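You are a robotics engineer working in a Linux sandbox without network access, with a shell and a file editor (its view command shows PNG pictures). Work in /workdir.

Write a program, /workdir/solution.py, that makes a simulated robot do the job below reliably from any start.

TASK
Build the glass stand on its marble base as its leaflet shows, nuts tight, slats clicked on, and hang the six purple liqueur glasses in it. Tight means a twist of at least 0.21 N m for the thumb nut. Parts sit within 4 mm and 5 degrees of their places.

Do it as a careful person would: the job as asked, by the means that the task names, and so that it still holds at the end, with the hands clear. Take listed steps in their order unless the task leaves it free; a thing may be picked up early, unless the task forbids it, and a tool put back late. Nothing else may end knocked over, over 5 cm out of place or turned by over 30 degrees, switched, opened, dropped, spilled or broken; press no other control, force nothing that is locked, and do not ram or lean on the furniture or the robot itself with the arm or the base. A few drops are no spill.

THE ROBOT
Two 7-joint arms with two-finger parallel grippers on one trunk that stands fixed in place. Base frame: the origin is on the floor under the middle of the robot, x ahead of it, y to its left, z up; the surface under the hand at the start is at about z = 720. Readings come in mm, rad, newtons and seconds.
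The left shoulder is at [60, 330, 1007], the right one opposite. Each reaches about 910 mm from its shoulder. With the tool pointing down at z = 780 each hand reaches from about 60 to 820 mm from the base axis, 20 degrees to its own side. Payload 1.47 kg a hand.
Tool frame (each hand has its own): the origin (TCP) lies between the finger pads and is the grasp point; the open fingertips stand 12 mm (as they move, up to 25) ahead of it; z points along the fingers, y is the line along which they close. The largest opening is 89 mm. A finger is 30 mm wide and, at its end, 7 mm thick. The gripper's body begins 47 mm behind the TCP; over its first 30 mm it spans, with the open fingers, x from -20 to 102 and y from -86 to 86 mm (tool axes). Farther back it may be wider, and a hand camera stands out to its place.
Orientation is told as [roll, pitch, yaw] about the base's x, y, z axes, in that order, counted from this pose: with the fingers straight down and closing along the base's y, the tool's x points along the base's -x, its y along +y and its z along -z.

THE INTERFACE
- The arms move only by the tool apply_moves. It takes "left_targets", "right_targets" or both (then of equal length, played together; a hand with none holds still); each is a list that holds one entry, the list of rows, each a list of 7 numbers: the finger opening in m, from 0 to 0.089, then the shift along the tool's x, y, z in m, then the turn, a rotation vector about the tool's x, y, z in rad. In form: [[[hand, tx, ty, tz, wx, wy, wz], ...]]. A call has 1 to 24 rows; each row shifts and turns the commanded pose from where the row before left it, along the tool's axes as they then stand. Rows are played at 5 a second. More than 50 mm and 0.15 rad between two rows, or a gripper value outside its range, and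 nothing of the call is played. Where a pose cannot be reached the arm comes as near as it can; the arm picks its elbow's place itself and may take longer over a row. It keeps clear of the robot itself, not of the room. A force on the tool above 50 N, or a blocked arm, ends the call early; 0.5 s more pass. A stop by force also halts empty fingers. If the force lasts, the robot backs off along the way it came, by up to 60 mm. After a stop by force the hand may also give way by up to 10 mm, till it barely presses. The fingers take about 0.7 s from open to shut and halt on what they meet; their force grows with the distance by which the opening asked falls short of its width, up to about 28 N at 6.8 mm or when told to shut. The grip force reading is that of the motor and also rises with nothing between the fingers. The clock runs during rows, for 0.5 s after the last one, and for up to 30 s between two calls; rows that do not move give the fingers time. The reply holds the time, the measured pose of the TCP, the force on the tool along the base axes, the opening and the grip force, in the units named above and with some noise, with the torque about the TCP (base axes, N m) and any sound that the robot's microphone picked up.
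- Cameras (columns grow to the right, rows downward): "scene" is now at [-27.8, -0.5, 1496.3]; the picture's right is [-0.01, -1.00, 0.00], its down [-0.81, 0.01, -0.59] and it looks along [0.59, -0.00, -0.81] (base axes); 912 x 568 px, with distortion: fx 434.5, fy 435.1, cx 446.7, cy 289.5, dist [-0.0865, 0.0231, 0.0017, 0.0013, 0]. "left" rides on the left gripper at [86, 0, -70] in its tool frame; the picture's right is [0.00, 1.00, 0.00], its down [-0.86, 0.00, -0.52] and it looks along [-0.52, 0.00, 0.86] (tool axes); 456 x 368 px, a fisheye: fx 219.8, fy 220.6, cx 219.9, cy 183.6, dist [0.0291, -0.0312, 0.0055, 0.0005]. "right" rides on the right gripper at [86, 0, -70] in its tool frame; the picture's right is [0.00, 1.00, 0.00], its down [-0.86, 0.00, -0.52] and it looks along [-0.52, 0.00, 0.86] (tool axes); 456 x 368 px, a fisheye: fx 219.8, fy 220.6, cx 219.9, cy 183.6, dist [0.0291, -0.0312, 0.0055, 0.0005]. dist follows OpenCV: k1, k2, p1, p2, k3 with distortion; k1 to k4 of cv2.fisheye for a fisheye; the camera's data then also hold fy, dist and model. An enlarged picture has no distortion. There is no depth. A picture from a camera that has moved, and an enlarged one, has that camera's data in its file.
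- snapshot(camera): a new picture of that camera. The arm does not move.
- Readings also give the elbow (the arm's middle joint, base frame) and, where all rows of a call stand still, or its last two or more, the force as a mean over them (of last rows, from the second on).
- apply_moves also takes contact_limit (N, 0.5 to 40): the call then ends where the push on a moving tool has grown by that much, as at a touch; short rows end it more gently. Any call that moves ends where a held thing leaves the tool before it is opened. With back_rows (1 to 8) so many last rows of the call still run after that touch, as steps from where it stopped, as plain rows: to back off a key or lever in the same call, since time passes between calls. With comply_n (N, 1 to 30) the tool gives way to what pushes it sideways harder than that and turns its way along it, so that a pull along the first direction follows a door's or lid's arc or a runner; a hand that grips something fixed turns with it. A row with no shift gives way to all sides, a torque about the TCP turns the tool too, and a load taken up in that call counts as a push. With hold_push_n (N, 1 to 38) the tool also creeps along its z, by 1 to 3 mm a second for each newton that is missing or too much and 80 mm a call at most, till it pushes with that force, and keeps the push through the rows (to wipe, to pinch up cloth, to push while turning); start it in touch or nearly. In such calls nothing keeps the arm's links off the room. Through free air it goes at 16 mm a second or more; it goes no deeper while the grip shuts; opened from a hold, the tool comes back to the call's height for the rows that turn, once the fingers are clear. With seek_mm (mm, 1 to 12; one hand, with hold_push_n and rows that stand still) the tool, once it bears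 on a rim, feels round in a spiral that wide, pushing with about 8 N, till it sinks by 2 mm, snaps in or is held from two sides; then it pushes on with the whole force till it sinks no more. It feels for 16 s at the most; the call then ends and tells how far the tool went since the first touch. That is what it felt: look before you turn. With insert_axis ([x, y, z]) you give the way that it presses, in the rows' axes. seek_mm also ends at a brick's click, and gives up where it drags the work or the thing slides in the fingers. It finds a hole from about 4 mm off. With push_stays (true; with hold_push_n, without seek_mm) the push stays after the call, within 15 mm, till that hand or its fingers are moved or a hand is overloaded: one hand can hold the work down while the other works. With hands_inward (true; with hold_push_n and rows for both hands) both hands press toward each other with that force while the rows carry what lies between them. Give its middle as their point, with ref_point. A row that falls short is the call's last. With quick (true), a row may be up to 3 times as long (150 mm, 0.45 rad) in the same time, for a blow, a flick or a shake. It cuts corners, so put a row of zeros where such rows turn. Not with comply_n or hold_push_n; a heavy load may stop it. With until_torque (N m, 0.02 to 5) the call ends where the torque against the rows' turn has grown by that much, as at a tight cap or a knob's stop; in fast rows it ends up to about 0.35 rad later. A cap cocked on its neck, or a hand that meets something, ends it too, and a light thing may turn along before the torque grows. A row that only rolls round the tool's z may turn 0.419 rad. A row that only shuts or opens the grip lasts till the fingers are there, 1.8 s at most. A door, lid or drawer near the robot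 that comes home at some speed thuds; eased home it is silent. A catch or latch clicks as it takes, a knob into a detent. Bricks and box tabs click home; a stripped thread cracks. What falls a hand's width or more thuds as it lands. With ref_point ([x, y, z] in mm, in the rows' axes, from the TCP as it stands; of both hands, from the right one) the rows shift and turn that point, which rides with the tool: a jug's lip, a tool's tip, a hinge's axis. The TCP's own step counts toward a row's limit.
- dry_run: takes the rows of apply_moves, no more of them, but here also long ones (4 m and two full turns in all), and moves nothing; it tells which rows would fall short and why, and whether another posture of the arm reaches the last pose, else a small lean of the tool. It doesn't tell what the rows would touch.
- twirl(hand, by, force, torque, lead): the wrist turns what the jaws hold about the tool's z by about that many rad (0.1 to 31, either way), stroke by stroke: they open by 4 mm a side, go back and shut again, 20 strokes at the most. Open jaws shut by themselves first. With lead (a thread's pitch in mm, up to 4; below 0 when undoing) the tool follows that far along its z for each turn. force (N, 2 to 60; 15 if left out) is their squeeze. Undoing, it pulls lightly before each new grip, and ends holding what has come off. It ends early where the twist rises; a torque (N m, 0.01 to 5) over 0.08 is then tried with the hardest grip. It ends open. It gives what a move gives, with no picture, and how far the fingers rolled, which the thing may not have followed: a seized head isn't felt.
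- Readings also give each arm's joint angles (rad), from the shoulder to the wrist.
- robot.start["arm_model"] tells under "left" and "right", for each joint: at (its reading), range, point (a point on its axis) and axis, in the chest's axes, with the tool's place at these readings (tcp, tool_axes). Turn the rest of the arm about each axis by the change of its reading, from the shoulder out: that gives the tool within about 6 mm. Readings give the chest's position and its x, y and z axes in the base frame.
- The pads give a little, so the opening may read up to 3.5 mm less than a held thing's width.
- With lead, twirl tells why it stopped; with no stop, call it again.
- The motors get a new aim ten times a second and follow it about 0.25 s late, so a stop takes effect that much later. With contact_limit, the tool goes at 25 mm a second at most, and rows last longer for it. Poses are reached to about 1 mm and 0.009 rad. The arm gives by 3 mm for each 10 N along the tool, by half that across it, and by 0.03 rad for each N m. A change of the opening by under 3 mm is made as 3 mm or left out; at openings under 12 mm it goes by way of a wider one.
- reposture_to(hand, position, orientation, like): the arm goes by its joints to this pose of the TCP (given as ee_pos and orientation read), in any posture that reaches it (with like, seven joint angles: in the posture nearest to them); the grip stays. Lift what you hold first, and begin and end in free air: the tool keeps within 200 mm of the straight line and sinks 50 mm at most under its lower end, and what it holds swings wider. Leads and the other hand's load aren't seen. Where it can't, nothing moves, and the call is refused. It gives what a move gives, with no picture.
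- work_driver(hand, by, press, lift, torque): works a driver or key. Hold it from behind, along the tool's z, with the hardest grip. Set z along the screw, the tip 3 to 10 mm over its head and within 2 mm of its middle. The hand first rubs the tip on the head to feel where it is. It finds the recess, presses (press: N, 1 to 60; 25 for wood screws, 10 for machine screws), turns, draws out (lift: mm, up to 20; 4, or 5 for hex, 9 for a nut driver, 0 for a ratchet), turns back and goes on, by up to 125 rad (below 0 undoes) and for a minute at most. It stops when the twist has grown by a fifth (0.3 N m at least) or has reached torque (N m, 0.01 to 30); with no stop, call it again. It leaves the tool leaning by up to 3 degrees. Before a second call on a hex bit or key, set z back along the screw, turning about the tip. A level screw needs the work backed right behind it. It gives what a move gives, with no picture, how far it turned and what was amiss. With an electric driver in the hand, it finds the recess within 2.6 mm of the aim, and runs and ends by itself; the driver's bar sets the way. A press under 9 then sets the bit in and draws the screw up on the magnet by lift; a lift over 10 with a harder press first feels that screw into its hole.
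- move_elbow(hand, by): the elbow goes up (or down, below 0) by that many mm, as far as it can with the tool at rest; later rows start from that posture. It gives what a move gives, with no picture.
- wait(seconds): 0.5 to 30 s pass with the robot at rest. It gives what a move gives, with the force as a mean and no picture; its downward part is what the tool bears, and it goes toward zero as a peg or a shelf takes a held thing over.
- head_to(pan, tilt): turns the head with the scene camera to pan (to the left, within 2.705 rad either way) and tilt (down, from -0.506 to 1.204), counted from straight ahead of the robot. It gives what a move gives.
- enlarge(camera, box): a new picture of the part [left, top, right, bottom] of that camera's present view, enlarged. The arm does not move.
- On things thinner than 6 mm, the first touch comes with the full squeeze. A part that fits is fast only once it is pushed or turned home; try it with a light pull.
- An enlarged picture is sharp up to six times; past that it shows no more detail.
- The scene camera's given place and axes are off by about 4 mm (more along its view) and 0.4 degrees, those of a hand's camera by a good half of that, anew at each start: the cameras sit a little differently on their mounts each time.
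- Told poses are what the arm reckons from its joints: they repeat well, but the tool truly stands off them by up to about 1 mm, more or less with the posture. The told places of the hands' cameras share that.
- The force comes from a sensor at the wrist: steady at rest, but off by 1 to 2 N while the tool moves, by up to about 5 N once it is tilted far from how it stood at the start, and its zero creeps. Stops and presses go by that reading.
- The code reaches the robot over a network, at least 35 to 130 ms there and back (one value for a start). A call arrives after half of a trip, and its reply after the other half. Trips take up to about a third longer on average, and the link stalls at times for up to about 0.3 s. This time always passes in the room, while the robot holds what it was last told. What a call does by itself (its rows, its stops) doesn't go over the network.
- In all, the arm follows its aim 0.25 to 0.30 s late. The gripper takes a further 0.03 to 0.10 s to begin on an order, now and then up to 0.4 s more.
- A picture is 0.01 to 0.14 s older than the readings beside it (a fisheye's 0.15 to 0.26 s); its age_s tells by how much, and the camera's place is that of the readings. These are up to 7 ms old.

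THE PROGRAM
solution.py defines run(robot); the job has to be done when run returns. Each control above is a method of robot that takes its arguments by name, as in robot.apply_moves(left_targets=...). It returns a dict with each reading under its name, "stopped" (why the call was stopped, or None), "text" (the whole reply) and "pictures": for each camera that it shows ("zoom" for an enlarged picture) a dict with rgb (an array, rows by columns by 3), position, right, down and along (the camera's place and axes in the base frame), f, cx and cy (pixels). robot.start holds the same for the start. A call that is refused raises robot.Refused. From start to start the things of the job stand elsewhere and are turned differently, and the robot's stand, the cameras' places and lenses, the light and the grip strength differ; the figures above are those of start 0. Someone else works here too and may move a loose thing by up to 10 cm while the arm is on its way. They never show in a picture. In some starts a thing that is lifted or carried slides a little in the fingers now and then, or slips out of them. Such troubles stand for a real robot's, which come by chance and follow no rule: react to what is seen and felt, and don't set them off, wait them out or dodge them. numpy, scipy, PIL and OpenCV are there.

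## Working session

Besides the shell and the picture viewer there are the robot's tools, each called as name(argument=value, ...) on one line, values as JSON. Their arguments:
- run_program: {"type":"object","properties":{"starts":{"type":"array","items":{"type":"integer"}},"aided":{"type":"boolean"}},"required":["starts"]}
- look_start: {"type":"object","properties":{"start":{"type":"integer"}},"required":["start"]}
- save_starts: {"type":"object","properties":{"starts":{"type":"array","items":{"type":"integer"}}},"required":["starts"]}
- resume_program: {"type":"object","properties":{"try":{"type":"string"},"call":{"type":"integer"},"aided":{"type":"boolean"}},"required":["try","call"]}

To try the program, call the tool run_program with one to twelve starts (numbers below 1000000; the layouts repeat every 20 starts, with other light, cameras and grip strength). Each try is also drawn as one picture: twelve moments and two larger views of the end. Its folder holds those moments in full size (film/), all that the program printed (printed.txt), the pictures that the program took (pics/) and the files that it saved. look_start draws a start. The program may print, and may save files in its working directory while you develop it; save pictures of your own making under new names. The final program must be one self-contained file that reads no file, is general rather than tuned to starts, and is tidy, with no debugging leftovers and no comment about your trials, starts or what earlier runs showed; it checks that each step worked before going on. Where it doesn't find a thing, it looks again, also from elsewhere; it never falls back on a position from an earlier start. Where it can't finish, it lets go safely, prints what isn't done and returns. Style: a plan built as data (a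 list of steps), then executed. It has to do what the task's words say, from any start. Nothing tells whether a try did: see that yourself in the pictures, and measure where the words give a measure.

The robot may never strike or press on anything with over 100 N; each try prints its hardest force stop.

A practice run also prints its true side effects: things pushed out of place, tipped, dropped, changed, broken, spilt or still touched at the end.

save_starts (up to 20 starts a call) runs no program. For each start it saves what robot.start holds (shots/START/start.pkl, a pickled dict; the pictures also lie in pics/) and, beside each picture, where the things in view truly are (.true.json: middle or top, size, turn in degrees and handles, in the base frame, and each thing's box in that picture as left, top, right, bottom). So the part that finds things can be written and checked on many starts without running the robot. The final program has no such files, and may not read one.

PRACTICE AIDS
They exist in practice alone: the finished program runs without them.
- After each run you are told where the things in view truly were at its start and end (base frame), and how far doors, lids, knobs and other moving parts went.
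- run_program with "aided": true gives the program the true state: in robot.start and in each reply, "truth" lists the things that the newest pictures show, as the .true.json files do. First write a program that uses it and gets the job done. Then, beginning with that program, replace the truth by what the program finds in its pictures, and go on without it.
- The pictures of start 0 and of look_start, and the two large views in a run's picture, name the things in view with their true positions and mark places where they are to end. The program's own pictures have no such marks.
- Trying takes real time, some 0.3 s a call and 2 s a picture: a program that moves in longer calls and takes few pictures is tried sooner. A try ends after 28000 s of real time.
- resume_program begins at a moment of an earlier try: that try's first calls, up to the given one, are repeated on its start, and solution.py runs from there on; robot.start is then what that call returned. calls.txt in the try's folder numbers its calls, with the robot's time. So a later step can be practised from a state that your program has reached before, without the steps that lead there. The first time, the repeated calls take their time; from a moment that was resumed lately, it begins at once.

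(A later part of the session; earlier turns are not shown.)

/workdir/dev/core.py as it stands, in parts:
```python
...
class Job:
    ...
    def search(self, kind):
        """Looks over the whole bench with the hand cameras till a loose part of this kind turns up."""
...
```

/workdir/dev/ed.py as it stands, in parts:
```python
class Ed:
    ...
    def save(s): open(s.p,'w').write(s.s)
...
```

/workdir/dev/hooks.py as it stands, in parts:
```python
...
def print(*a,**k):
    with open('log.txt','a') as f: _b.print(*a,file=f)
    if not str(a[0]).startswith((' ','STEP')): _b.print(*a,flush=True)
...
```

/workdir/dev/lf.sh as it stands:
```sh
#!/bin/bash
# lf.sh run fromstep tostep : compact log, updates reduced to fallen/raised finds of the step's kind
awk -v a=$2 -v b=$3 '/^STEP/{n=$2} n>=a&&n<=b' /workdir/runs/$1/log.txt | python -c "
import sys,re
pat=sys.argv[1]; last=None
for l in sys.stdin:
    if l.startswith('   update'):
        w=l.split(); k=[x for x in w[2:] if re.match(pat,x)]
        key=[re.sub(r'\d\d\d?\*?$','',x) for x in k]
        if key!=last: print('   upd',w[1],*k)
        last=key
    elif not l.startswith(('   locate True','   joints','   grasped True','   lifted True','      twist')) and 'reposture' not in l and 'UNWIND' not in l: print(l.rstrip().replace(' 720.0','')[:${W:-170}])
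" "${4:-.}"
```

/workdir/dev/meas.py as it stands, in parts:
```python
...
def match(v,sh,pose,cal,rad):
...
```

run_program(starts=[231,232,233,234,235,236,237,238,239,241,243,244])

```text
start 231: the program ran to its end; ended at 6658 s after 2408 calls; force stops 0; side effects: stems nut1 was dropped, not set down; stems beam was dropped, not set down; picture: runs/040_start231/film.png
truly, at the start (base frame, mm): 
truly, at the end (base frame, mm): marble base middle [448.0, 130.0, 740.0], turned -95.0 degrees; square post middle [331.0, 140.0, 811.0], turned 173.0 degrees; square post middle [566.0, 120.0, 811.0], turned 174.0 degrees; cross beam middle [449.0, 129.0, 868.0], turned -95.0 degrees; purple liqueur glass middle [497.0, 75.0, 826.0], turned -5.0 degrees; purple liqueur glass middle [394.0, 85.0, 826.0], turned 40.0 degrees; purple liqueur glass middle [453.0, 178.0, 826.0], turned -161.0 degrees; purple liqueur glass middle [446.0, 80.0, 826.0], turned 40.0 degrees; purple liqueur glass middle [505.0, 172.0, 826.0], turned -140.0 degrees; purple liqueur glass middle [401.0, 180.0, 826.0], turned 26.0 degrees; thumb nut middle [566.0, 120.0, 877.0], turned 120.0 degrees; thumb nut middle [331.0, 140.0, 877.0], turned -120.0 degrees; hanger slat middle [423.0, 132.0, 881.0], turned -95.0 degrees; hanger slat middle [527.0, 123.0, 881.0], turned -95.0 degrees; hanger slat middle [475.0, 127.0, 881.0], turned -95.0 degrees; hanger slat middle [371.0, 136.0, 881.0], turned -95.0 degrees
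DROP beam rise at [474.  13. 906.] stand [  37. -114.  186.]
Trying to lay the beam on the studs: the beam slipped out of the fingers.
DROP nut rise at [623. 251. 904.] stand [165. 135. 184.]
Trying to set the far nut on its stud: the nut slipped out of the fingers.
Trying to set the near nut on its stud: no nut could be picked up.
Trying to set the near nut on its stud: no nut could be picked up.
Trying to set the near nut on its stud: no nut could be picked up.
DROP nut rise at [469. 310. 903.] stand [  6. 181. 183.]
Trying to set the near nut on its stud: the nut slipped out of the fingers.
DROP slat hover at [526. 124. 896.] stand [ 78.   1. 176.]
Trying to click on slat 1: the slat slipped out of the fingers.
DROP slat rise at [ 515. -109.  866.] stand [  89. -232.  146.]
Trying to click on slat 2: the slat slipped out of the fingers.
END call 2408 t 6658 real 11031

start 232: the program ran to its end; ended at 2100 s after 1093 calls; force stops 0; side effects: stems slat0 is still touched; stems glass2 is still touched; picture: runs/040_start232/film.png
truly, at the start (base frame, mm): 
truly, at the end (base frame, mm): 
DROP beam rise at [ 567. -150.  907.] stand [  23. -126.  187.]
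Trying to lay the beam on the studs: the beam slipped out of the fingers.
DROP nut hover at [655. -19. 902.] stand [118.  -0. 182.]
Trying to set the far nut on its stud: the nut slipped out of the fingers.
DROP nut rise at [423. 292. 866.] stand [-94. 324. 146.]
Trying to set the near nut on its stud: the nut slipped out of the fingers.
DROP slat hover at [459. -30. 896.] stand [-78.  -0. 176.]
Trying to click on slat 4: the slat slipped out of the fingers.
Trying to hang glass 1 on the right: it does not go in.
Trying to hang glass 1 on the right: it does not go in.
Trying to hang glass 1 on the right: it does not go in.
Trying to hang glass 2 on the right: it does not go in.
Trying to hang glass 1 on the left: it does not go in.
Trying to hang glass 1 on the left: it does not go in.
Trying to hang glass 1 on the left: it does not go in.
Trying to hang glass 1 on the left: its place is not to be made out.
Trying to hang glass 1 on the left: it does not go in.
FAILED could not hang glass 1 on the left

start 233: the program ran to its end; ended at 3433 s after 1743 calls; force stops 0; side effects: none; picture: runs/040_start233/film.png
truly, at the start (base frame, mm): 
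truly, at the end (base frame, mm): marble base middle [530.0, 83.0, 740.0], turned -84.0 degrees; square post middle [412.0, 70.0, 811.0], turned -175.0 degrees; square post middle [647.0, 97.0, 811.0], turned -175.0 degrees; cross beam middle [530.0, 83.0, 868.0], turned -84.0 degrees; purple liqueur glass middle [587.0, 41.0, 826.0], turned 52.0 degrees; purple liqueur glass middle [473.0, 124.0, 826.0], turned 78.0 degrees; purple liqueur glass middle [535.0, 35.0, 826.0], turned 92.0 degrees; purple liqueur glass middle [576.0, 136.0, 826.0], turned 28.0 degrees; purple liqueur glass middle [525.0, 131.0, 826.0], turned 22.0 degrees; purple liqueur glass middle [484.0, 29.0, 826.0], turned 82.0 degrees; thumb nut middle [412.0, 70.0, 877.0], turned -78.0 degrees; thumb nut middle [647.0, 97.0, 877.0], turned -108.0 degrees; hanger slat middle [608.0, 92.0, 881.0], turned 97.0 degrees; hanger slat middle [504.0, 80.0, 881.0], turned -84.0 degrees; hanger slat middle [556.0, 86.0, 881.0], turned -84.0 degrees; hanger slat middle [453.0, 74.0, 881.0], turned 96.0 degrees
Trying to bring the base within reach: the beam slipped out of the fingers.
DROP nut fly at [647.  96. 904.] stand [118.  -0. 184.]
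Trying to set the far nut on its stud: the nut slipped out of the fingers.
Trying to set the near nut on its stud: no nut could be picked up.
Trying to set the near nut on its stud: no nut could be picked up.
DROP slat hover at [452.  74. 896.] stand [-78.  -0. 176.]
Trying to click on slat 4: the slat slipped out of the fingers.
END call 1743 t 3433 real 6095

start 234: the program ran to its end; ended at 1879 s after 1134 calls; force stops 0; side effects: rack post4 tipped; rack post4 was pushed out of place; picture: runs/040_start234/film.png
truly, at the start (base frame, mm): 
truly, at the end (base frame, mm): marble base middle [500.0, -14.0, 740.0], turned -91.0 degrees; square post middle [382.0, -11.0, 811.0], turned 87.0 degrees; square post middle [618.0, -18.0, 811.0], turned -93.0 degrees; cross beam middle [501.0, -14.0, 868.0], turned -91.0 degrees; purple liqueur glass middle [551.0, -64.0, 826.0], turned 88.0 degrees; purple liqueur glass middle [500.0, -63.0, 826.0], turned -2.0 degrees; purple liqueur glass middle [448.0, -62.0, 826.0], turned 13.0 degrees; purple liqueur glass middle [554.0, 32.0, 826.0], turned 68.0 degrees; purple liqueur glass middle [502.0, 33.0, 826.0], turned 54.0 degrees; purple liqueur glass middle [451.0, 34.0, 826.0], turned 55.0 degrees; thumb nut middle [618.0, -18.0, 877.0], turned 94.0 degrees; thumb nut middle [382.0, -11.0, 877.0], turned 155.0 degrees; hanger slat middle [579.0, -16.0, 881.0], turned 89.0 degrees; hanger slat middle [527.0, -15.0, 881.0], turned 88.0 degrees; hanger slat middle [475.0, -14.0, 881.0], turned -91.0 degrees; hanger slat middle [423.0, -12.0, 881.0], turned -92.0 degrees
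DROP post rise at [351. 244. 847.] stand [-155.  256.  127.]
Trying to stand the far post in its socket: the post slipped out of the fingers.
DROP nut rise at [615. 156. 903.] stand [111. 173. 183.]
Trying to set the far nut on its stud: the nut slipped out of the fingers.
DROP nut rise at [ 302. -120.  885.] stand [-195. -109.  165.]
Trying to set the near nut on its stud: the nut slipped out of the fingers.
Trying to set the near nut on its stud: the nut slipped out of the fingers.
Trying to click on slat 3: the slat slipped out of the fingers.
DROP slat fly at [ 628. -233.  906.] stand [ 134. -214.  186.]
Trying to click on slat 4: the slat slipped out of the fingers.
END call 1134 t 1879 real 3249

start 235: the program ran to its end; ended at 1568 s after 900 calls; force stops 0; side effects: none; picture: runs/040_start235/film.png
truly, at the start (base frame, mm): 
truly, at the end (base frame, mm): marble base middle [430.0, 21.0, 740.0], turned -89.0 degrees; square post middle [548.0, 23.0, 811.0], turned -91.0 degrees; square post middle [312.0, 20.0, 811.0], turned 179.0 degrees; cross beam middle [431.0, 21.0, 868.0], turned -89.0 degrees; purple liqueur glass middle [483.0, -28.0, 826.0], turned -22.0 degrees; purple liqueur glass middle [431.0, -29.0, 826.0], turned -19.0 degrees; purple liqueur glass middle [379.0, -28.0, 826.0], turned 3.0 degrees; purple liqueur glass middle [378.0, 68.0, 826.0], turned 46.0 degrees; purple liqueur glass middle [430.0, 68.0, 826.0], turned 45.0 degrees; purple liqueur glass middle [482.0, 68.0, 826.0], turned 46.0 degrees; thumb nut middle [312.0, 20.0, 877.0], turned -53.0 degrees; thumb nut middle [548.0, 23.0, 877.0], turned -84.0 degrees; hanger slat middle [509.0, 22.0, 881.0], turned 91.0 degrees; hanger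 slat middle [457.0, 21.0, 881.0], turned 91.0 degrees; hanger slat middle [353.0, 19.0, 881.0], turned 91.0 degrees; hanger slat middle [405.0, 20.0, 881.0], turned 91.0 degrees
DROP beam rise at [445. -93. 867.] stand [  14. -114.  147.]
Trying to lay the beam on the studs: the beam slipped out of the fingers.
DROP nut hover at [548.  22. 902.] stand [118.   0. 182.]
Trying to set the far nut on its stud: the nut slipped out of the fingers.
DROP slat rise at [ 298. -197.  886.] stand [-134. -216.  166.]
Trying to click on slat 1: the slat slipped out of the fingers.
END call 900 t 1568 real 2845

start 236: the program ran to its end; ended at 2551 s after 489 calls; force stops 0; side effects: none; picture: runs/040_start236/film.png
truly, at the start (base frame, mm): 
truly, at the end (base frame, mm): 
DROP post hover at [541. -20. 786.] stand [118.  -0.  66.]
Trying to stand the far post in its socket: the post slipped out of the fingers.
DROP beam rise at [ 392. -132.  906.] stand [ -30. -112.  186.]
Trying to lay the beam on the studs: the beam slipped out of the fingers.
Trying to lay the beam on the studs: the beam slipped out of the fingers.
Trying to lay the beam on the studs: no loose beam is to be seen.
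Trying to lay the beam on the studs: no loose beam is to be seen.
Trying to lay the beam on the studs: no loose beam is to be seen.
FAILED could not lay the beam on the studs

start 237: the program ran to its end; ended at 1437 s after 909 calls; force stops 0; side effects: none; picture: runs/040_start237/film.png
truly, at the start (base frame, mm): 
truly, at the end (base frame, mm): marble base middle [499.0, 47.0, 740.0], turned -90.0 degrees; square post middle [381.0, 48.0, 811.0], turned -92.0 degrees; square post middle [618.0, 47.0, 811.0], turned 178.0 degrees; cross beam middle [500.0, 47.0, 868.0], turned -90.0 degrees; purple liqueur glass middle [552.0, -2.0, 826.0], turned 112.0 degrees; purple liqueur glass middle [500.0, -1.0, 826.0], turned -18.0 degrees; purple liqueur glass middle [448.0, -1.0, 826.0], turned -1.0 degrees; purple liqueur glass middle [552.0, 95.0, 826.0], turned 86.0 degrees; purple liqueur glass middle [448.0, 95.0, 826.0], turned 43.0 degrees; purple liqueur glass middle [501.0, 95.0, 826.0], turned 69.0 degrees; thumb nut middle [618.0, 47.0, 877.0], turned -84.0 degrees; thumb nut middle [381.0, 48.0, 877.0], turned -55.0 degrees; hanger slat middle [578.0, 47.0, 881.0], turned 90.0 degrees; hanger slat middle [526.0, 47.0, 881.0], turned -90.0 degrees; hanger slat middle [422.0, 47.0, 881.0], turned 90.0 degrees; hanger slat middle [474.0, 47.0, 881.0], turned -90.0 degrees
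Trying to stand the near post in its socket: the post slipped out of the fingers.
DROP nut rise at [348. 279. 904.] stand [-152.  231.  184.]
Trying to set the far nut on its stud: the nut slipped out of the fingers.
END call 909 t 1437 real 2222

start 238: the program ran to its end; ended at 1228 s after 615 calls; force stops 0; side effects: none; picture: runs/040_start238/film.png
truly, at the start (base frame, mm): 
truly, at the end (base frame, mm): 
DROP nut hover at [595. -14. 902.] stand [119.   0. 182.]
Trying to set the far nut on its stud: the nut slipped out of the fingers.
DROP nut fly at [399.  95. 904.] stand [-64. 129. 184.]
Trying to set the near nut on its stud: the nut slipped out of the fingers.
Trying to set the near nut on its stud: no nut could be picked up.
Trying to set the near nut on its stud: no nut could be picked up.
Trying to set the near nut on its stud: no nut could be picked up.
Trying to set the near nut on its stud: no nut could be picked up.
FAILED could not set the near nut on its stud

start 239: the program ran to its end; ended at 1692 s after 957 calls; force stops 0; side effects: none; picture: runs/040_start239/film.png
truly, at the start (base frame, mm): 
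truly, at the end (base frame, mm): marble base middle [457.0, 84.0, 740.0], turned -91.0 degrees; square post middle [575.0, 81.0, 811.0], turned 87.0 degrees; square post middle [339.0, 87.0, 811.0], turned 177.0 degrees; cross beam middle [457.0, 84.0, 868.0], turned -91.0 degrees; purple liqueur glass middle [508.0, 35.0, 826.0], turned 84.0 degrees; purple liqueur glass middle [457.0, 36.0, 826.0], turned -1.0 degrees; purple liqueur glass middle [406.0, 134.0, 826.0], turned -5.0 degrees; purple liqueur glass middle [510.0, 131.0, 826.0], turned 56.0 degrees; purple liqueur glass middle [404.0, 36.0, 826.0], turned 64.0 degrees; purple liqueur glass middle [458.0, 131.0, 826.0], turned 40.0 degrees; thumb nut middle [575.0, 81.0, 877.0], turned -176.0 degrees; thumb nut middle [339.0, 87.0, 877.0], turned 154.0 degrees; hanger slat middle [535.0, 83.0, 881.0], turned 89.0 degrees; hanger slat middle [483.0, 84.0, 881.0], turned -91.0 degrees; hanger slat middle [431.0, 84.0, 881.0], turned -91.0 degrees; hanger slat middle [379.0, 85.0, 881.0], turned 89.0 degrees
DROP beam rise at [430. -29. 867.] stand [ -23. -114.  147.]
Trying to lay the beam on the studs: the beam slipped out of the fingers.
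DROP nut hover at [574.  81. 902.] stand [118.  -0. 182.]
Trying to set the far nut on its stud: the nut slipped out of the fingers.
DROP slat rise at [ 449. -176.  867.] stand [  -4. -260.  147.]
Trying to click on slat 3: the slat slipped out of the fingers.
DROP slat rise at [ 534. -182.  906.] stand [  82. -265.  186.]
Trying to click on slat 4: the slat slipped out of the fingers.
END call 957 t 1692 real 3239

start 241: the program crashed; ended at 15894 s after 2055 calls; force stops 0; side effects: none; picture: runs/040_start241/film.png
truly, at the start (base frame, mm): 
truly, at the end (base frame, mm): 
result = search(kind.shape, variants(kind, guess), [view], upright(kind, 4), 4)
  File "solution.py", line 1905, in climb
    r=_climb(*a,**k); _last['fit']=r; return r
  File "solution.py", line 692, in climb
    best = best_fit(shape, guesses, *how)
  File "solution.py", line 1902, in best_fit
    r=_best(*a); _last['fit']=r; return r
  File "solution.py", line 680, in best_fit
    return max((fit(shape, guess, *how) for guess in guesses), key=lambda result: result.quality, default=Fit(None, 0))
  File "solution.py", line 680, in <genexpr>
    return max((fit(shape, guess, *how) for guess in guesses), key=lambda result: result.quality, default=Fit(None, 0))
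                ~~~^^^^^^^^^^^^^^^^^^^^
  File "solution.py", line 1899, in fit
    r=_fit(shape,pose,views,*a,**k); r.args=(shape,views); _last['fit']=r; return r
  File "solution.py", line 662, in fit
    matches = [match_edges(view, shape, now, reach) for view, reach in zip(views, reaches)]
               ~~~~~~~~~~~^^^^^^^^^^^^^^^^^^^^^^^^^
  File "solution.py", line 627, in match_edges
    slope = np.sqrt((ndimage.gaussian_filter1d(profile, 1.0, axis=1, order=1) ** 2 * [1, 3, 3]).sum(2))
                     ~~~~~~~~~~~~~~~~~~~~~~~~~^^^^^^^^^^^^^^^^^^^^^^^^^^^^^^^
    return correlate1d(input, weights, axis, output, mode, cval, 0)
    output = _ni_support._get_output(output, input)
    output = np.zeros(shape, dtype=input.dtype.name)
                                   ^^^^^^^^^^^^^^^^
    if _name_includes_bit_suffix(dtype):
       ~~~~~~~~~~~~~~~~~~~~~~~~~^^^^^^^
    elif np.issubdtype(dtype, np.flexible) and _isunsized(dtype):
         ~~~~~~~~~~~~~^^^^^^^^^^^^^^^^^^^^
RecursionError: maximum recursion depth exceeded

start 243: the program ran to its end; ended at 1741 s after 974 calls; force stops 0; side effects: none; picture: runs/040_start243/film.png
truly, at the start (base frame, mm): 
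truly, at the end (base frame, mm): marble base middle [466.0, -38.0, 740.0], turned 90.0 degrees; square post middle [348.0, -38.0, 811.0], turned -92.0 degrees; square post middle [584.0, -38.0, 811.0], turned -91.0 degrees; cross beam middle [466.0, -38.0, 868.0], turned -90.0 degrees; purple liqueur glass middle [414.0, -87.0, 826.0], turned 103.0 degrees; purple liqueur glass middle [519.0, -86.0, 826.0], turned 0.0 degrees; purple liqueur glass middle [467.0, -86.0, 826.0], turned 1.0 degrees; purple liqueur glass middle [414.0, 10.0, 826.0], turned 52.0 degrees; purple liqueur glass middle [518.0, 11.0, 826.0], turned 47.0 degrees; purple liqueur glass middle [466.0, 11.0, 826.0], turned 39.0 degrees; thumb nut middle [584.0, -38.0, 877.0], turned -174.0 degrees; thumb nut middle [348.0, -38.0, 877.0], turned -52.0 degrees; hanger slat middle [492.0, -38.0, 881.0], turned -90.0 degrees; hanger slat middle [440.0, -38.0, 881.0], turned -90.0 degrees; hanger slat middle [388.0, -38.0, 881.0], turned 90.0 degrees; hanger slat middle [544.0, -37.0, 881.0], turned -90.0 degrees
DROP post rise at [554. 227. 847.] stand [ 89. 264. 127.]
Trying to stand the far post in its socket: the post slipped out of the fingers.
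DROP post hover at [345. -36. 786.] stand [-119.    0.   66.]
Trying to stand the near post in its socket: the post slipped out of the fingers.
DROP beam rise at [ 434. -140.  887.] stand [ -30. -103.  167.]
Trying to lay the beam on the studs: the beam slipped out of the fingers.
DROP nut hover at [582. -37. 902.] stand [118.   0. 182.]
Trying to set the far nut on its stud: the nut slipped out of the fingers.
DROP nut rise at [283.  38. 885.] stand [-181.   75.  165.]
Trying to set the near nut on its stud: the nut slipped out of the fingers.
END call 974 t 1741 real 3580

start 244: the program ran to its end; ended at 2962 s after 1260 calls; force stops 0; side effects: none; picture: runs/040_start244/film.png
truly, at the start (base frame, mm): 
truly, at the end (base frame, mm): 
DROP post hover at [344. 146. 785.] stand [-118.   -0.   65.]
Trying to stand the near post in its socket: the post slipped out of the fingers.
DROP nut rise at [346. 337. 884.] stand [-121.  191.  164.]
Trying to set the far nut on its stud: the nut slipped out of the fingers.
The arm finds no room here to change its posture.
DROP nut hover at [344. 146. 901.] stand [-117.   -0.  181.]
Trying to set the near nut on its stud: the nut slipped out of the fingers.
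DROP slat rise at [ 683. -137.  905.] stand [ 227. -277.  185.]
Trying to click on slat 3: the slat slipped out of the fingers.
Trying to click on slat 4: no loose slat is to be seen.
Trying to click on slat 4: no loose slat is to be seen.
Trying to click on slat 4: no loose slat is to be seen.
Trying to click on slat 4: no loose slat is to be seen.
Trying to click on slat 4: no loose slat is to be seen.
FAILED could not click on slat 4
```

```bash
cd /workdir; grep -n -E "^(DROP|Trying|STEP)" runs/040_start241/log.txt | tail -8; grep -n "SET ASIDE" runs/040_start241/log.txt | head -8; n=$(grep -n "SET ASIDE" runs/040_start241/log.txt | sed -n 4p | cut -d: -f1); sed -n "$((n-6)),$((n+3))p" runs/040_start241/log.txt | cut -c1-330
```

```text
5:STEP 1 find the kit  call 12 t 8 real 7
14:STEP 2 bring the base within reach  call 23 t 24 real 62
16:STEP 3 stand the far post in its socket  call 23 t 24 real 62
33:STEP 4 stand the near post in its socket  call 64 t 103 real 147
49:STEP 5 lay the beam on the studs  call 102 t 156 real 207
59:DROP beam hover at [452. 109. 897.] stand [ 75.  38. 177.]
61:Trying to lay the beam on the studs: the beam slipped out of the fingers.
186:Trying to lay the beam on the studs: the lying beam slipped out of the fingers.
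70:   SET ASIDE lying beam (437.3 96.3 740.0|0 0 1.818)
79:   SET ASIDE lying beam (440.6 82.6 740.0|0 0 -1.324)
88:   SET ASIDE lying beam (440.8 82.6 740.0|0 0 -1.324)
91:   SET ASIDE lying beam (487.9 108.7 740.0|0 0 1.820)
94:   SET ASIDE glass (501.6 187.8|0)
107:   SET ASIDE lying beam (387.5 81.7 740.0|0 0 1.820)
116:   SET ASIDE lying beam (440.9 82.6 740.0|0 0 -1.323)
119:   SET ASIDE lying beam (387.3 81.6 740.0|0 0 1.819)
   grasped False w 25.2
   update d50 g(503,187)97* g(560,156)82* g(436,207)76 g(357,206)76 g(296,209)73 g(287,272)90 lb^(387,82)71* lb^(441,83)68 n(354,350)94 n(573,316)87 s(501,-100)86 s(258,-166)78 s(643,-219)88 s(356,-191)80
   update d51 g(503,187)98* g(560,156)84* g(436,207)76 g(357,206)76 g(296,209)73 g(287,272)90 lb^(388,82)72* lb^(441,83)68 n(354,350)94 n(573,316)87 s(501,-100)86 s(258,-166)78 s(643,-219)88 s(356,-191)80
   SET ASIDE lying beam (440.8 82.6 740.0|0 0 -1.324)
   update d52 g(436,207)94* g(357,206)92* g(503,187)98 g(560,156)84 g(296,209)73 g(287,272)90 lb^(488,109)65* lb^(388,82)72 lb^(441,83)68 n(354,350)94 n(573,316)87 s(501,-100)86 s(258,-166)78 s(643,-219)88 s(356,-191)80
   update d53 g(436,207)94* g(357,206)93* g(503,187)98 g(560,156)84 g(296,209)73 g(287,272)90 lb^(488,109)65 lb^(388,82)72 lb^(441,83)68 n(354,350)94 n(573,316)87 s(501,-100)86 s(258,-166)78 s(643,-219)88 s(356,-191)80
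   SET ASIDE lying beam (487.9 108.7 740.0|0 0 1.820)
   update d54 g(502,187)83* g(560,157)81* g(356,207)81* g(435,208)79* g(296,209)73 g(287,272)90 lb^(488,109)65 lb^(388,82)72 lb^(441,83)68 n(354,350)94 n(573,316)87 s(501,-100)86 s(258,-166)78 s(643,-219)88 s(356,-191)80
   update d55 g(356,207)80* g(502,188)80* g(434,208)78* g(559,157)78* g(296,209)73 g(287,272)90 lb^(488,109)65 lb^(388,82)72 lb^(441,83)68 n(354,350)94 n(573,316)87 s(501,-100)86 s(258,-166)78 s(643,-219)88 s(356,-191)80
   SET ASIDE glass (501.6 187.8|0)
```

```bash
cd /workdir; W=150 dev/lf.sh 040_start233 8 8 '^(l|u)?n' | head -36; echo; W=150 dev/lf.sh 040_start231 8 8 '^(l|u)?n' | head -30
```

```text
STEP 8 set the near nut on its stud  call 354 t 747 real 1660
   LODGED None (-1.4 -0.2 -3.1|-.040 .012 -.027) q0.24 d[72]
   upd d73 n(576,244)87*
   upd d74 un(578,245)83*
   SET ASIDE glass (526.3 257.9|0)
   grasp left glass (526.7 257.9|0) tool (526.7 257.9 843.2|0 0 0.524) room 31.6 play 9 wrist 0.68
   close (526.7 257.9|0) -> (527.1 258.3|0) q0.85 d76
   hold  (0.5 0.8 123.0|-.002 .003 -.001) -> (0.8 0.5 122.9|-.005 .004 -.001) q0.84 d77
   hold  (0.8 0.5 122.9|-.005 .004 -.001) -> (0.8 0.6 123.0|-.005 .004 -.001) q0.81 d79
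      #392  cont=2.5 [480.4, 410.0, 843.0] F [0.2, -0.3, 0.7] w 35.6 | row 7 (left hand): TOUCH |
   put down  (480.2 410.2 888.2|0.002 -.007 1.045)
   upd d80 n(576,244)86*
   upd d81 un(578,245)77*
   SET ASIDE glass (427.8 244.6|0)
   grasp left glass (428.5 244.7|0) tool (428.5 244.7 843.2|0 0 0.524) room 37.3 play 9 wrist 0.75
   close (428.5 244.7|0) -> (428.9 245.0|0) q0.88 d83
   hold  (0.2 0.4 123.4|-.003 .005 0) -> (1.0 0.2 123.4|-.004 .010 0) q0.88 d84
   hold  (1.0 0.2 123.4|-.004 .010 0) -> (0.9 0.8 123.2|-.006 .010 .001) q0.83 d86
      #421  cont=2.5 [399.5, 249.5, 843.7] F [-0.1, 0.1, 1.7] w 35.3 | row 7 (left hand): TOUCH |
   put down  (398.8 249.8 888.5|0.003 -.012 0.524)
   upd d87 n(576,245)86*
   upd d88 un(578,245)74*
   SET ASIDE glass (400.0 250.0|0.524)
   grasp left glass (399.7 249.7|0) tool (399.7 249.7 843.2|0 0 0.524) room 42.5 play 9 wrist 0.76
   close (399.7 249.7|0) -> (399.9 250.1|0) q0.87 d90
   hold  (0.5 -0.7 122.8|0.007 .003 -.001) -> (0.6 -0.5 122.5|0.006 .005 -.001) q0.87 d91
   hold  (0.6 -0.5 122.5|0.006 .005 -.001) -> (0.9 -0.6 124.9|0.003 .005 -.001) q0.84 d93
      #452  cont=2.5 [400.2, 250.3, 845.7] F [0.2, -0.2, 1.0] w 35.3 | row 7 (left hand): TOUCH |
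   put down  (400.0 249.8 890.8|0.012 -.007 0.525)
   upd d94 n(576,245)86*
   upd d95 un(578,246)74*
   SET ASIDE glass (400.0 250.0|0.524)
   grasp left glass (399.6 250.4|0) tool (399.6 250.4 843.2|0 0 0.524) room 42.0 play 9 wrist 0.75
   close (399.6 250.4|0) -> (400.1 250.8|0) q0.87 d97
   hold  (-0.3 0.8 123.2|-.005 0 .005) -> (0.1 .0 123.0|0 .003 .005) q0.84 d98
   hold  (0.1 .0 123.0|0 .003 .005) -> (0.2 .0 123.0|0.001 .002 .005) q0.85 d100

STEP 8 set the near nut on its stud  call 308 t 569 real 1522
   LODGED None (0.5 -1.2 2.8|0.046 .005 -.006) q0.24 d[63]
   upd d64 ln(536,231)76*
   SET ASIDE glass (553.4 257.2|0)
   upd d66 ln(537,229)75*
   grasp left glass (553.7 256.5|0) tool (553.7 256.5 843.2|0 0 0.524) room 30.3 play 9 wrist 0.67
   close (553.7 256.5|0) -> (554.0 257.1|0) q0.83 d67
   hold  (0.3 0.1 123.2|0.001 0 -.002) -> (0.1 -0.4 122.7|0.002 .001 -.002) q0.88 d68
   hold  (0.1 -0.4 122.7|0.002 .001 -.002) -> (0.3 -0.7 122.9|0.004 .002 -.002) q0.77 d70
      #346  cont=2.5 [610.2, 389.8, 843.2] F [0.0, 0.5, 0.0] w 35.5 | row 7 (left hand): TOUCH |
   put down  (609.7 389.9 887.8|0.001 .004 0.784)
   upd d71 ln(536,231)78*
   SET ASIDE glass (452.7 327.5|0)
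   upd d73 ln(538,228)74*
   grasp left glass (453.9 325.6|0) tool (453.9 325.6 843.2|0 0 1.309) room 20.5 play 9 wrist 1.32
   close (453.9 325.6|0) -> (454.0 325.9|0) q0.79 d74
   hold  (-.0 0.4 123.5|-.001 0 0) -> (-.0 0.4 123.3|-.004 .001 0) q0.87 d75
   hold  (-.0 0.4 123.3|-.004 .001 0) -> (-0.1 0.8 123.0|-.006 .001 0) q0.83 d77
      #378  cont=2.5 [439.9, 370.3, 843.4] F [0.5, 0.5, 0.4] w 35.5 | row 7 (left hand): TOUCH |
   put down  (440.1 370.5 888.1|-.001 -.006 0.787)
   upd d78 ln(536,231)79*
   upd d79 ln(537,231)89*
   SET ASIDE glass (475.4 265.3|0)
   upd d80 ln(537,229)68*
   grasp left glass (475.8 263.9|0) tool (475.8 263.9 843.2|0 0 0.524) room 43.2 play 9 wrist 0.68
   close (475.8 263.9|0) -> (476.7 264.1|0) q0.81 d81
   hold  (0.4 -.0 123.1|0 0 -.002) -> (0.6 0.1 122.8|0 .002 -.002) q0.84 d82
   hold  (0.6 0.1 122.8|0 .002 -.002) -> (1.0 0.3 122.7|0 .005 -.002) q0.75 d84
      #413  cont=2.5 [371.5, 360.2, 843.0] F [0.8, 0.0, 0.1] w 35.2 | row 8 (left hand): TOUCH |
   put down  (370.6 360.5 888.2|0.006 -.001 0.784)Traceback (most recent call last):
  File "<string>", line 10, in <module>
    elif not l.startswith(('   locate True','   joints','   grasped True','   lifted True','      twist')) and 'reposture' not in l and 'UNWIND' not in l: print(l.rstrip().replace(' 720.0','')[:150])
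                                                                                                                                                           ~~~~~^^^^^^^^^^^^^^^^^^^^^^^^^^^^^^^^^^^^^^^
BrokenPipeError: [Errno 32] Broken pipe
```

```bash
cd /workdir; W=150 dev/lf.sh 040_start232 13 14 '^l?s' 2>/dev/null | grep -v "^   hold" | head -34; echo; W=150 dev/lf.sh 040_start234 3 4 '^l?p' 2>/dev/null | grep -v "^   hold"| head -30
```

```text
STEP 13 click on slat 4  call 584 t 1094 real 2057
   upd d113 s(621,-266)93*
   grasp right slat (620.7 -265.9|0.081) tool (620.7 -265.9 754.3|0 0 -3.061) room 47.9 play 9 wrist 3.17
   close (620.7 -265.9|0.081) -> (620.2 -267.4|0.082) q0.86 d114
DROP slat hover at [459. -30. 896.] stand [-78.  -0. 176.]
   aim the slat slipped out of the fingers (537.5 -24.9|0.063) -> (537.5 -24.9|0.063) q0.87 d[118]
Trying to click on slat 4: the slat slipped out of the fingers.
   upd d121
   LODGED 0.95 (-0.6 0.8 2.7|0.004 -.002 .009) q0.93 d[124]
   grasp right slat (459.2 -29.2 872.6|0.005 -.002 .074) tool (459.1 -29.4 906.9|0.005 -.002 .074) room 12.3 play 9 wrist 0.57
   close (459.2 -29.2 872.6|0.005 -.002 .074) -> (459.6 -29.7 872.6|0.005 -.002 .073) q0.98 d125
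      #637  hold=12 [459.7, -28.9, 906.4] F [-3.8, -2.7, 11.9] w 24.0 |  |
      #638  hold=20 [459.2, -27.9, 905.2] F [-7.0, -3.7, 19.7] w 24.0 |  | heard: snap
   measure (459.5 -29.5 870.0|0 0 .063) -> (459.2 -29.2 871.8|0.001 -.004 .075) q0.95 d[126]
STEP 14 hang glass 1 on the right  call 642 t 1203 real 2331
   grasp left glass (693.7 95.4|0) tool (693.7 95.4 843.2|0 0 0.524) room 16.3 play 9 wrist 0.88
   close (693.7 95.4|0) -> (694.4 96.3|0) q0.67 d128
   aim  (535.5 -24.1|0.064) -> (536.3 -22.4|0.064) q0.72 d[133]
      #674  cont=4 [592.4, -67.9, 903.0] F [-1.4, 0.2, 0.4] w 35.6 | row 3 (left hand): TOUCH |
      #677  hold=1 [592.3, -66.9, 902.7] F [-1.2, 0.3, 0.4] w 35.6 |  |
   seated it does not go in (595.4 -113.2 905.8|-.010 -.004 .066) home (592.1 -67.0 892.2|-.006 -.003 .066)
Trying to hang glass 1 on the right: it does not go in.
   aim  (535.5 -25.1|0.064) -> (536.8 -22.7|0.062) q0.67 d[143]
      #705  cont=4 [592.6, -67.8, 903.0] F [-0.7, 0.1, 0.1] w 35.6 | row 3 (left hand): TOUCH |
      #708  hold=1 [592.7, -67.2, 902.9] F [-1.1, -0.3, 1.8] w 35.6 |  |
   seated it does not go in (596.2 -113.2 904.6|-.001 -.004 .064) home (592.8 -67.5 892.4|-.007 -.004 .065)
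Trying to hang glass 1 on the right: it does not go in.
      #725  cont=2.5 [411.1, -190.9, 842.9] F [-0.8, 0.2, 0.1] w 35.6 | row 7 (left hand): TOUCH |
   put down  (411.0 -190.7 888.4|-.010 .003 -0.260)
   grasp left glass (583.0 94.9|0) tool (583.0 94.9 843.2|0 0 1.571) room 13.7 play 9 wrist 1.99
   close (583.0 94.9|0) -> (582.8 95.8|0) q0.78 d153
   aim  (535.6 -25.3|0.064) -> (536.7 -22.8|0.063) q0.69 d[158]
      #763  cont=4 [592.0, -68.3, 903.1] F [-0.6, -0.2, 0.8] w 35.6 | row 3 (left hand): TOUCH |
      #766  hold=1 [592.0, -68.3, 903.1] F [-0.4, -0.3, 0.8] w 35.6 |  |

STEP 3 stand the far post in its socket  call 20 t 19 real 84
   upd d10 p(351,244)94* p(429,275)88*
   grasp left post (350.8 244.4|0.033) tool (350.8 244.4 829.8|0 0 .033) room 26.4 play 9 wrist 0.32
   close (350.8 244.4|0.033) -> (351.7 244.4|0.016) q0.69 d11
DROP post rise at [351. 244. 847.] stand [-155.  256.  127.]
Trying to stand the far post in its socket: the post slipped out of the fingers.
   upd d15 lp(296,311)93* p(431,277)86*
   upd d17 lp(297,312)94* p(431,276)86*
   LODGED None (-1.8 5.2 20.7|0.063 .004 .013) q0.36 d[18]
   upd d19 lp(298,310)92* p(430,275)89*
   grasp left post (430.0 275.4|0.301) tool (430.0 275.4 829.8|0 0 0.301) room 25.8 play 9 wrist 0.45
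   close (430.0 275.4|0.301) -> (430.4 275.7|0.306) q0.73 d21
   aim  (498.7 -16.0|-.029) -> (498.9 -15.3|-.029) q0.97 d[26]
   seated  (616.3 -18.8 850.2|0.002 -.007 -.028) home (616.2 -18.7 850.7|0 -.008 -.028)
      #91  hold=12 [617.6, -18.7, 850.1] F [-3.5, 3.3, 12.3] w 23.9 |  |
   measure (616.9 -18.7 740.0|0 0 -.029) -> (617.2 -18.6 739.0|-.004 .012 -.036) q0.81 d[27]
STEP 4 stand the near post in its socket  call 95 t 187 real 560
   LODGED None (2.4 -4.2 -1.1|-.048 0.105 .022) q0.40 d[28]
   SET ASIDE lying post (298.0 309.9 721.4|-.024 -.026 2.401)
   upd d29 lp(299,310)94*
   upd d30 lp(298,310)88*
   grasp left lying post (298.4 309.7 721.4|-.024 -.026 2.402) tool (301.9 306.5 767.7|0.044 .048 2.402) room 35.9 play 9 wrist 2.50
   close (298.4 309.7 721.4|-.024 -.026 2.402) -> (298.6 310.1|2.400) q0.88 d31
   upd d33
      #134  cont=2.5 [281.5, 154.5, 765.6] F [-0.1, 0.7, -0.6] w 23.9 | row 7 (left hand): TOUCH |
   put down  (281.1 149.9 810.7|0.094 -.002 1.576)
   upd d35 lp(282,159)89*
   upd d36 lp(281,159)97*
   grasp left lying post (281.4 159.3 721.4|-.035 0 1.574) tool (281.4 184.4 756.3|-0.535 -.001 1.574) room 36.1 play 9 wrist 2.15
   close (281.4 159.3 721.4|-.035 0 1.574) -> (281.3 160.1 721.4|-.035 0 1.574) q0.87 d37
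```

```bash
cd /workdir; W=150 dev/lf.sh 040_start236 5 5 '^l?b' 2>/dev/null | head -30; echo; W=150 dev/lf.sh 040_start244 12 13 '^l?s' 2>/dev/null | grep -v "^   hold"| head -22; echo;  W=150 dev/lf.sh 040_start238 8 8 '^(l|u)?n' 2>/dev/null | grep -v "^   hold"| head -24; python - <<'EOF'
from PIL import Image
import glob
ims=[]
for r in (232,234,236,238,241,244):
    im=Image.open('/workdir/runs/040_start%d/film.png'%r); ims.append(im.crop((0,640,640,920)))
o=Image.new('RGB',(1280,840))
for i,im in enumerate(ims): o.paste(im,(i%2*640,i//2*280))
o.save('/tmp/m.png')
EOF
```

```text
STEP 5 lay the beam on the studs  call 135 t 258 real 601
   upd d34 b(393,-132)93* b(259,483)65
   grasp right beam (392.9 -131.7|0.062) tool (392.9 -131.7 748.8|0 0 .062) room 11.2 play 9 wrist 0.48
   close (392.9 -131.7|0.062) -> (392.8 -131.5|0.060) q0.94 d35
   hold  (-0.1 -0.1 28.6|0 .002 .004) -> (-0.1 -.0 28.5|-.001 .001 .002) q0.88 d36
      #152   [392.2, -132.2, 934.0] F [0.1, 0.3, -0.1] w 27.2 |  | heard: thud
DROP beam rise at [ 392. -132.  906.] stand [ -30. -112.  186.]
Trying to lay the beam on the studs: the beam slipped out of the fingers.
   upd d39 b(394,-144)93* b(259,483)65
   upd d40 b(394,-145)94* b(259,483)65
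   LODGED None (-1.8 -1.4 8.9|0.148 -.020 .024) q0.45 d[42]
   upd d43 b(395,-144)93* b(259,483)65
   upd d44 b(394,-144)93* b(259,483)65
   grasp right beam (394.4 -144.2|-3.073) tool (394.4 -144.2 748.8|0 0 .069) room 14.0 play 9 wrist 0.44
   close (394.4 -144.2|-3.073) -> (394.7 -144.1|-3.075) q0.94 d45
   hold  (0.5 0.6 28.6|0.002 -.002 -.001) -> (0.5 -.0 28.5|0.001 -.003 -.003) q0.87 d46
      #193   [394.0, -145.3, 891.3] F [0.2, 0.3, 0.1] w 14.4 | row 6 (right hand): the held thing left the tool | heard: thud
Trying to lay the beam on the studs: the beam slipped out of the fingers.
   upd d49 b(259,483)65 lb(392,-119)85*
   LODGED None (-2.6 -1.5 9.6|0.154 -.016 .027) q0.46 d[52]
   grasp left beam (259.2 483.4|1.570) tool (259.2 483.4 748.8|0 0 1.570) room 35.6 play 9 wrist 0.91
   close (259.2 483.4|1.570) -> (258.6 483.0|1.570) q0.39 d55
   upd d56 lb(392,-119)87
   grasped False w 33.2
   upd d57 lb(392,-118)89*
   upd d58 lb(392,-117)88*
   SET ASIDE lying beam (392.1 -117.2|1.679)
   upd d59 lb(392,-118)94*
   SEARCH beam
   upd d61

STEP 12 click on slat 3  call 549 t 983 real 1841
   upd d103 s(682,-137)95* s(565,-146)83*
   grasp right slat (682.4 -136.8|2.573) tool (682.4 -136.8 754.3|0 0 -0.569) room 47.9 play 9 wrist 0.87
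   close (682.4 -136.8|2.573) -> (683.4 -137.2|2.571) q0.93 d104
      #564   [682.9, -137.7, 939.9] F [0.4, -0.1, -0.2] w 27.2 |  | heard: thud
DROP slat rise at [ 683. -137.  905.] stand [ 227. -277.  185.]
Trying to click on slat 3: the slat slipped out of the fingers.
   upd d108 s(566,-147)89*
   LODGED None (3.3 1.8 16.3|-.014 0.255 -.003) q0.17 d[111]
   upd d112 s(565,-147)94*
   upd d113 s(565,-146)76*
   grasp right slat (564.9 -146.4|0.034) tool (564.9 -146.4 754.3|0 0 .034) room 47.9 play 9 wrist 0.31
   close (564.9 -146.4|0.034) -> (566.1 -146.3|0.033) q0.93 d114
   aim  (459.3 143.4|-.018) -> (460.6 143.3|-.017) q0.93 d[119]
      #620  cont=4 [435.2, 143.5, 905.9] F [0.0, -0.8, 0.2] w 23.9 | row 7 (right hand): TOUCH |
   seated  (435.2 143.5 905.9|0.003 .002 -.023) home (434.7 143.9 904.8|0.001 .002 -.018)
      #621  hold=12 [435.5, 144.9, 905.4] F [-0.6, -3.5, 11.7] w 23.9 |  |
      #622  hold=20 [435.5, 146.0, 904.5] F [-3.3, -5.2, 19.4] w 23.9 |  | heard: snap
   measure (434.6 143.7 870.0|0 0 -.017) -> (435.0 143.6 870.0|0 0 -.022) q0.94 d[120]
STEP 13 click on slat 4  call 626 t 1148 real 2211
   LODGED None (0.5 -0.6 -0.6|0.389 .008 -.014) q0.31 d[121]
   SEARCH slat

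STEP 8 set the near nut on its stud  call 262 t 449 real 628
   LODGED None (0.0 0.3 -0.4|0.008 -.067 .015) q0.21 d[49]
   upd d50 n(444,262)83*
   upd d51 n(444,261)86*
   grasp left nut (443.8 261.4|-0.167) tool (443.8 261.4 750.6|0 0 -2.261) room 4.0 play 9 wrist 4.20
   close (443.8 261.4|-0.167) -> (444.0 261.9|-0.166) q0.98 d52
DROP nut fly at [399.  95. 904.] stand [-64. 129. 184.]
Trying to set the near nut on its stud: the nut slipped out of the fingers.
   upd d56
   upd d57 ln(468,125)60*
   upd d58 ln(783,-36)75* ln(466,125)60*
   LODGED None (-0.2 .0 -1.2|0.010 -.057 .007) q0.21 d[59]
   SET ASIDE glass (487.9 108.2|0)
   grasp left glass (487.4 108.9|0) tool (487.4 108.9 843.2|0 0 0.262) room 46.3 play 9 wrist 0.74
   close (487.4 108.9|0) -> (488.2 108.8|0) q0.80 d63
   upd d65 ln(783,-36)75
      #350  cont=2.5 [589.8, 259.1, 843.4] F [0.0, 0.2, 0.9] w 35.5 | row 7 (left hand): TOUCH |
   put down  (589.8 259.0 888.2|0.001 .004 0.787)
   SET ASIDE lying nut (782.8 -35.6|1.603)
   SEARCH nut
   upd d67 n(461,85)52*
   upd d68
   SEARCH nut
   upd d70 ln(466,85)62*
```

View /tmp/m.png

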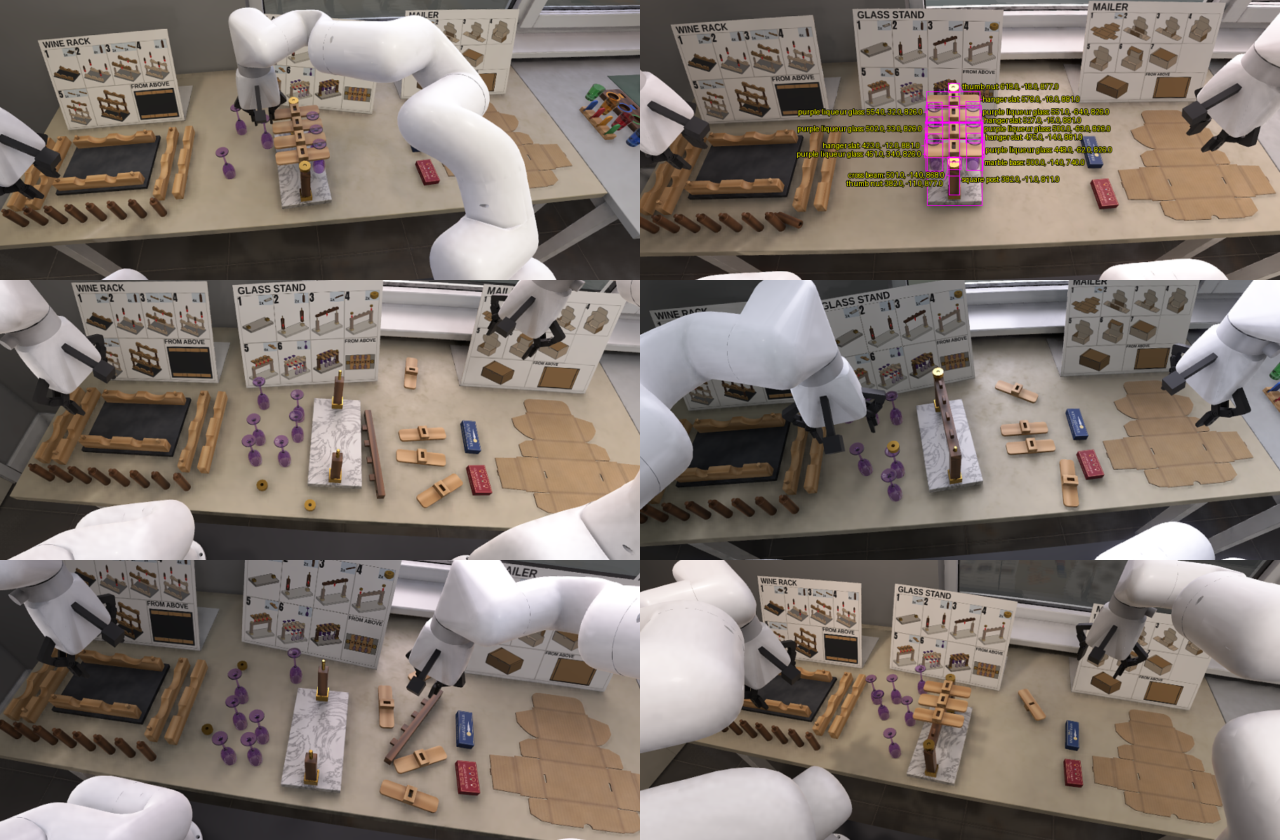

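```bash
cd /workdir; python - <<'EOF'
import glob,re,collections,numpy as np
np.set_printoptions(precision=1,suppress=True,linewidth=170)
def nums(s): return [float(x) for x in re.findall(r'-?\d*\.?\d+',s)]
H=collections.defaultdict(list)
for f in sorted(glob.glob('runs/0[34]*/log.txt')):
    first=None
    for l in open(f):
        if l.startswith('STEP'): s=int(l.split()[1]); k,t=('post',0) if s<5 else ('beam',0) if s<6 else ('nut',7.6) if s<10 else ('slat',1.3) if s<14 else ('glass',7.5)
        if l.startswith('   aim'): first=None
        m=re.search(r'cont=4 \[(.*?)\]',l)
        if m and first is None: first=nums(m[1])[2]
        m=re.match(r'   seated .* home \((.*?)\)',l)
        if m and first: H[k].append(first-nums(m[1])[2]-t)
for k,v in H.items():
    v=np.array(v); h=np.histogram(v,np.arange(-4,35))[0]; print(k,{i-4:int(n) for i,n in enumerate(h) if n})
EOF
W=150 dev/lf.sh 040_start232 17 17 '^xx' 2>/dev/null | grep -v "upd\|close"| head -24; grep -m2 "cal q" runs/040_start232/log.txt
```

```text
post {-1: 37, 0: 65, 1: 3, 17: 4, 18: 20, 19: 11, 20: 2}
beam {-2: 1, -1: 21, 0: 39, 1: 3, 2: 2, 25: 1}
nut {-3: 1, -2: 10, -1: 92, 0: 11, 5: 2, 7: 5}
slat {-2: 1, -1: 71, 0: 120, 1: 8, 2: 6, 3: 1, 4: 2, 7: 1, 9: 1, 10: 2, 11: 9, 12: 4, 14: 1}
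glass {-4: 2, -3: 4, -2: 7, -1: 67, 0: 178, 1: 27, 2: 8, 3: 3, 4: 1}
STEP 17 hang glass 1 on the left  call 913 t 1708 real 3774
   grasp right glass (411.0 -190.3|0) tool (411.0 -190.3 843.2|0 0 -0.524) room 28.5 play 9 wrist 0.90
   hold  (-0.6 -0.8 123.7|0.002 -.004 .002) -> (-0.1 -0.5 123.0|0.005 .002 .002) q0.69 d201
   hold  (-0.1 -0.5 123.0|0.005 .002 .002) -> (-0.4 -0.9 122.8|0.008 .001 .002) q0.80 d202
   hold  (-0.4 -0.9 122.8|0.008 .001 .002) -> (-0.2 -0.9 122.8|0.009 0 .002) q0.92 d204
   aim  (537.9 -24.4|0.063) -> (538.4 -27.3|0.060) q0.45 d[205]
      #948  cont=4 [587.3, 23.9, 904.3] F [-0.2, 0.0, 0.3] w 35.1 | row 3 (right hand): TOUCH |
   hold  (-0.2 -0.9 122.8|0.009 0 .002) -> (0.0 -0.7 122.3|0.007 -.007 .002) q0.93 d206
      #951  hold=1 [587.3, 23.9, 904.2] F [0.5, 0.2, 0.5] w 35.1 |  |
   seated it does not go in (584.6 69.0 906.0|0.010 .002 .054) home (588.3 23.6 893.1|0.006 .007 .061)
Trying to hang glass 1 on the left: it does not go in.
   hold  (0.0 -0.7 122.3|0.007 -.007 .002) -> (0.2 -0.9 122.2|0.009 -.007 .002) q0.84 d212
   hold  (0.2 -0.9 122.2|0.009 -.007 .002) -> (0.4 -1.0 122.3|0.009 -.007 .002) q0.96 d214
   aim  (537.6 -24.5|0.065) -> (537.9 -27.1|0.062) q0.45 d[215]
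      #979  cont=4 [587.7, 23.8, 904.2] F [0.4, -0.2, 0.4] w 35.1 | row 3 (right hand): TOUCH |
   hold  (0.4 -1.0 122.3|0.009 -.007 .002) -> (0.2 -1.0 121.9|0.009 -.007 .002) q0.95 d216
      #982  hold=1 [587.6, 23.8, 904.2] F [0.7, -0.1, 0.4] w 35.1 |  |
   seated it does not go in (584.1 70.2 905.0|0.008 .015 .070) home (587.8 24.0 892.7|0.008 .007 .063)
Trying to hang glass 1 on the left: it does not go in.
   hold  (0.2 -1.0 121.9|0.009 -.007 .002) -> (0.0 -0.6 122.0|0.007 -.009 .002) q0.85 d223
      #999  cont=2.5 [400.4, -161.2, 843.7] F [0.2, -0.1, 0.5] w 35.1 | row 6 (right hand): TOUCH |
   put down  (400.8 -161.1 889.0|0.007 .006 -0.258)
   grasp right glass (398.8 -161.5|0) tool (398.8 -161.5 843.2|0 0 -0.262) room 19.1 play 9 wrist 0.72
   hold  (-0.2 -0.3 123.3|0.003 -.005 .004) -> (0.2 -0.2 122.6|0.002 0 .004) q0.75 d226
   cal q0.95 d[1, 2] [-1.6   1.11  3.19] [ 0.  -0.  -2.3]
   cal q0.99 d[3, 4] [-1.42 -0.67  2.49] [ 0.  -0.  -0.3]
```

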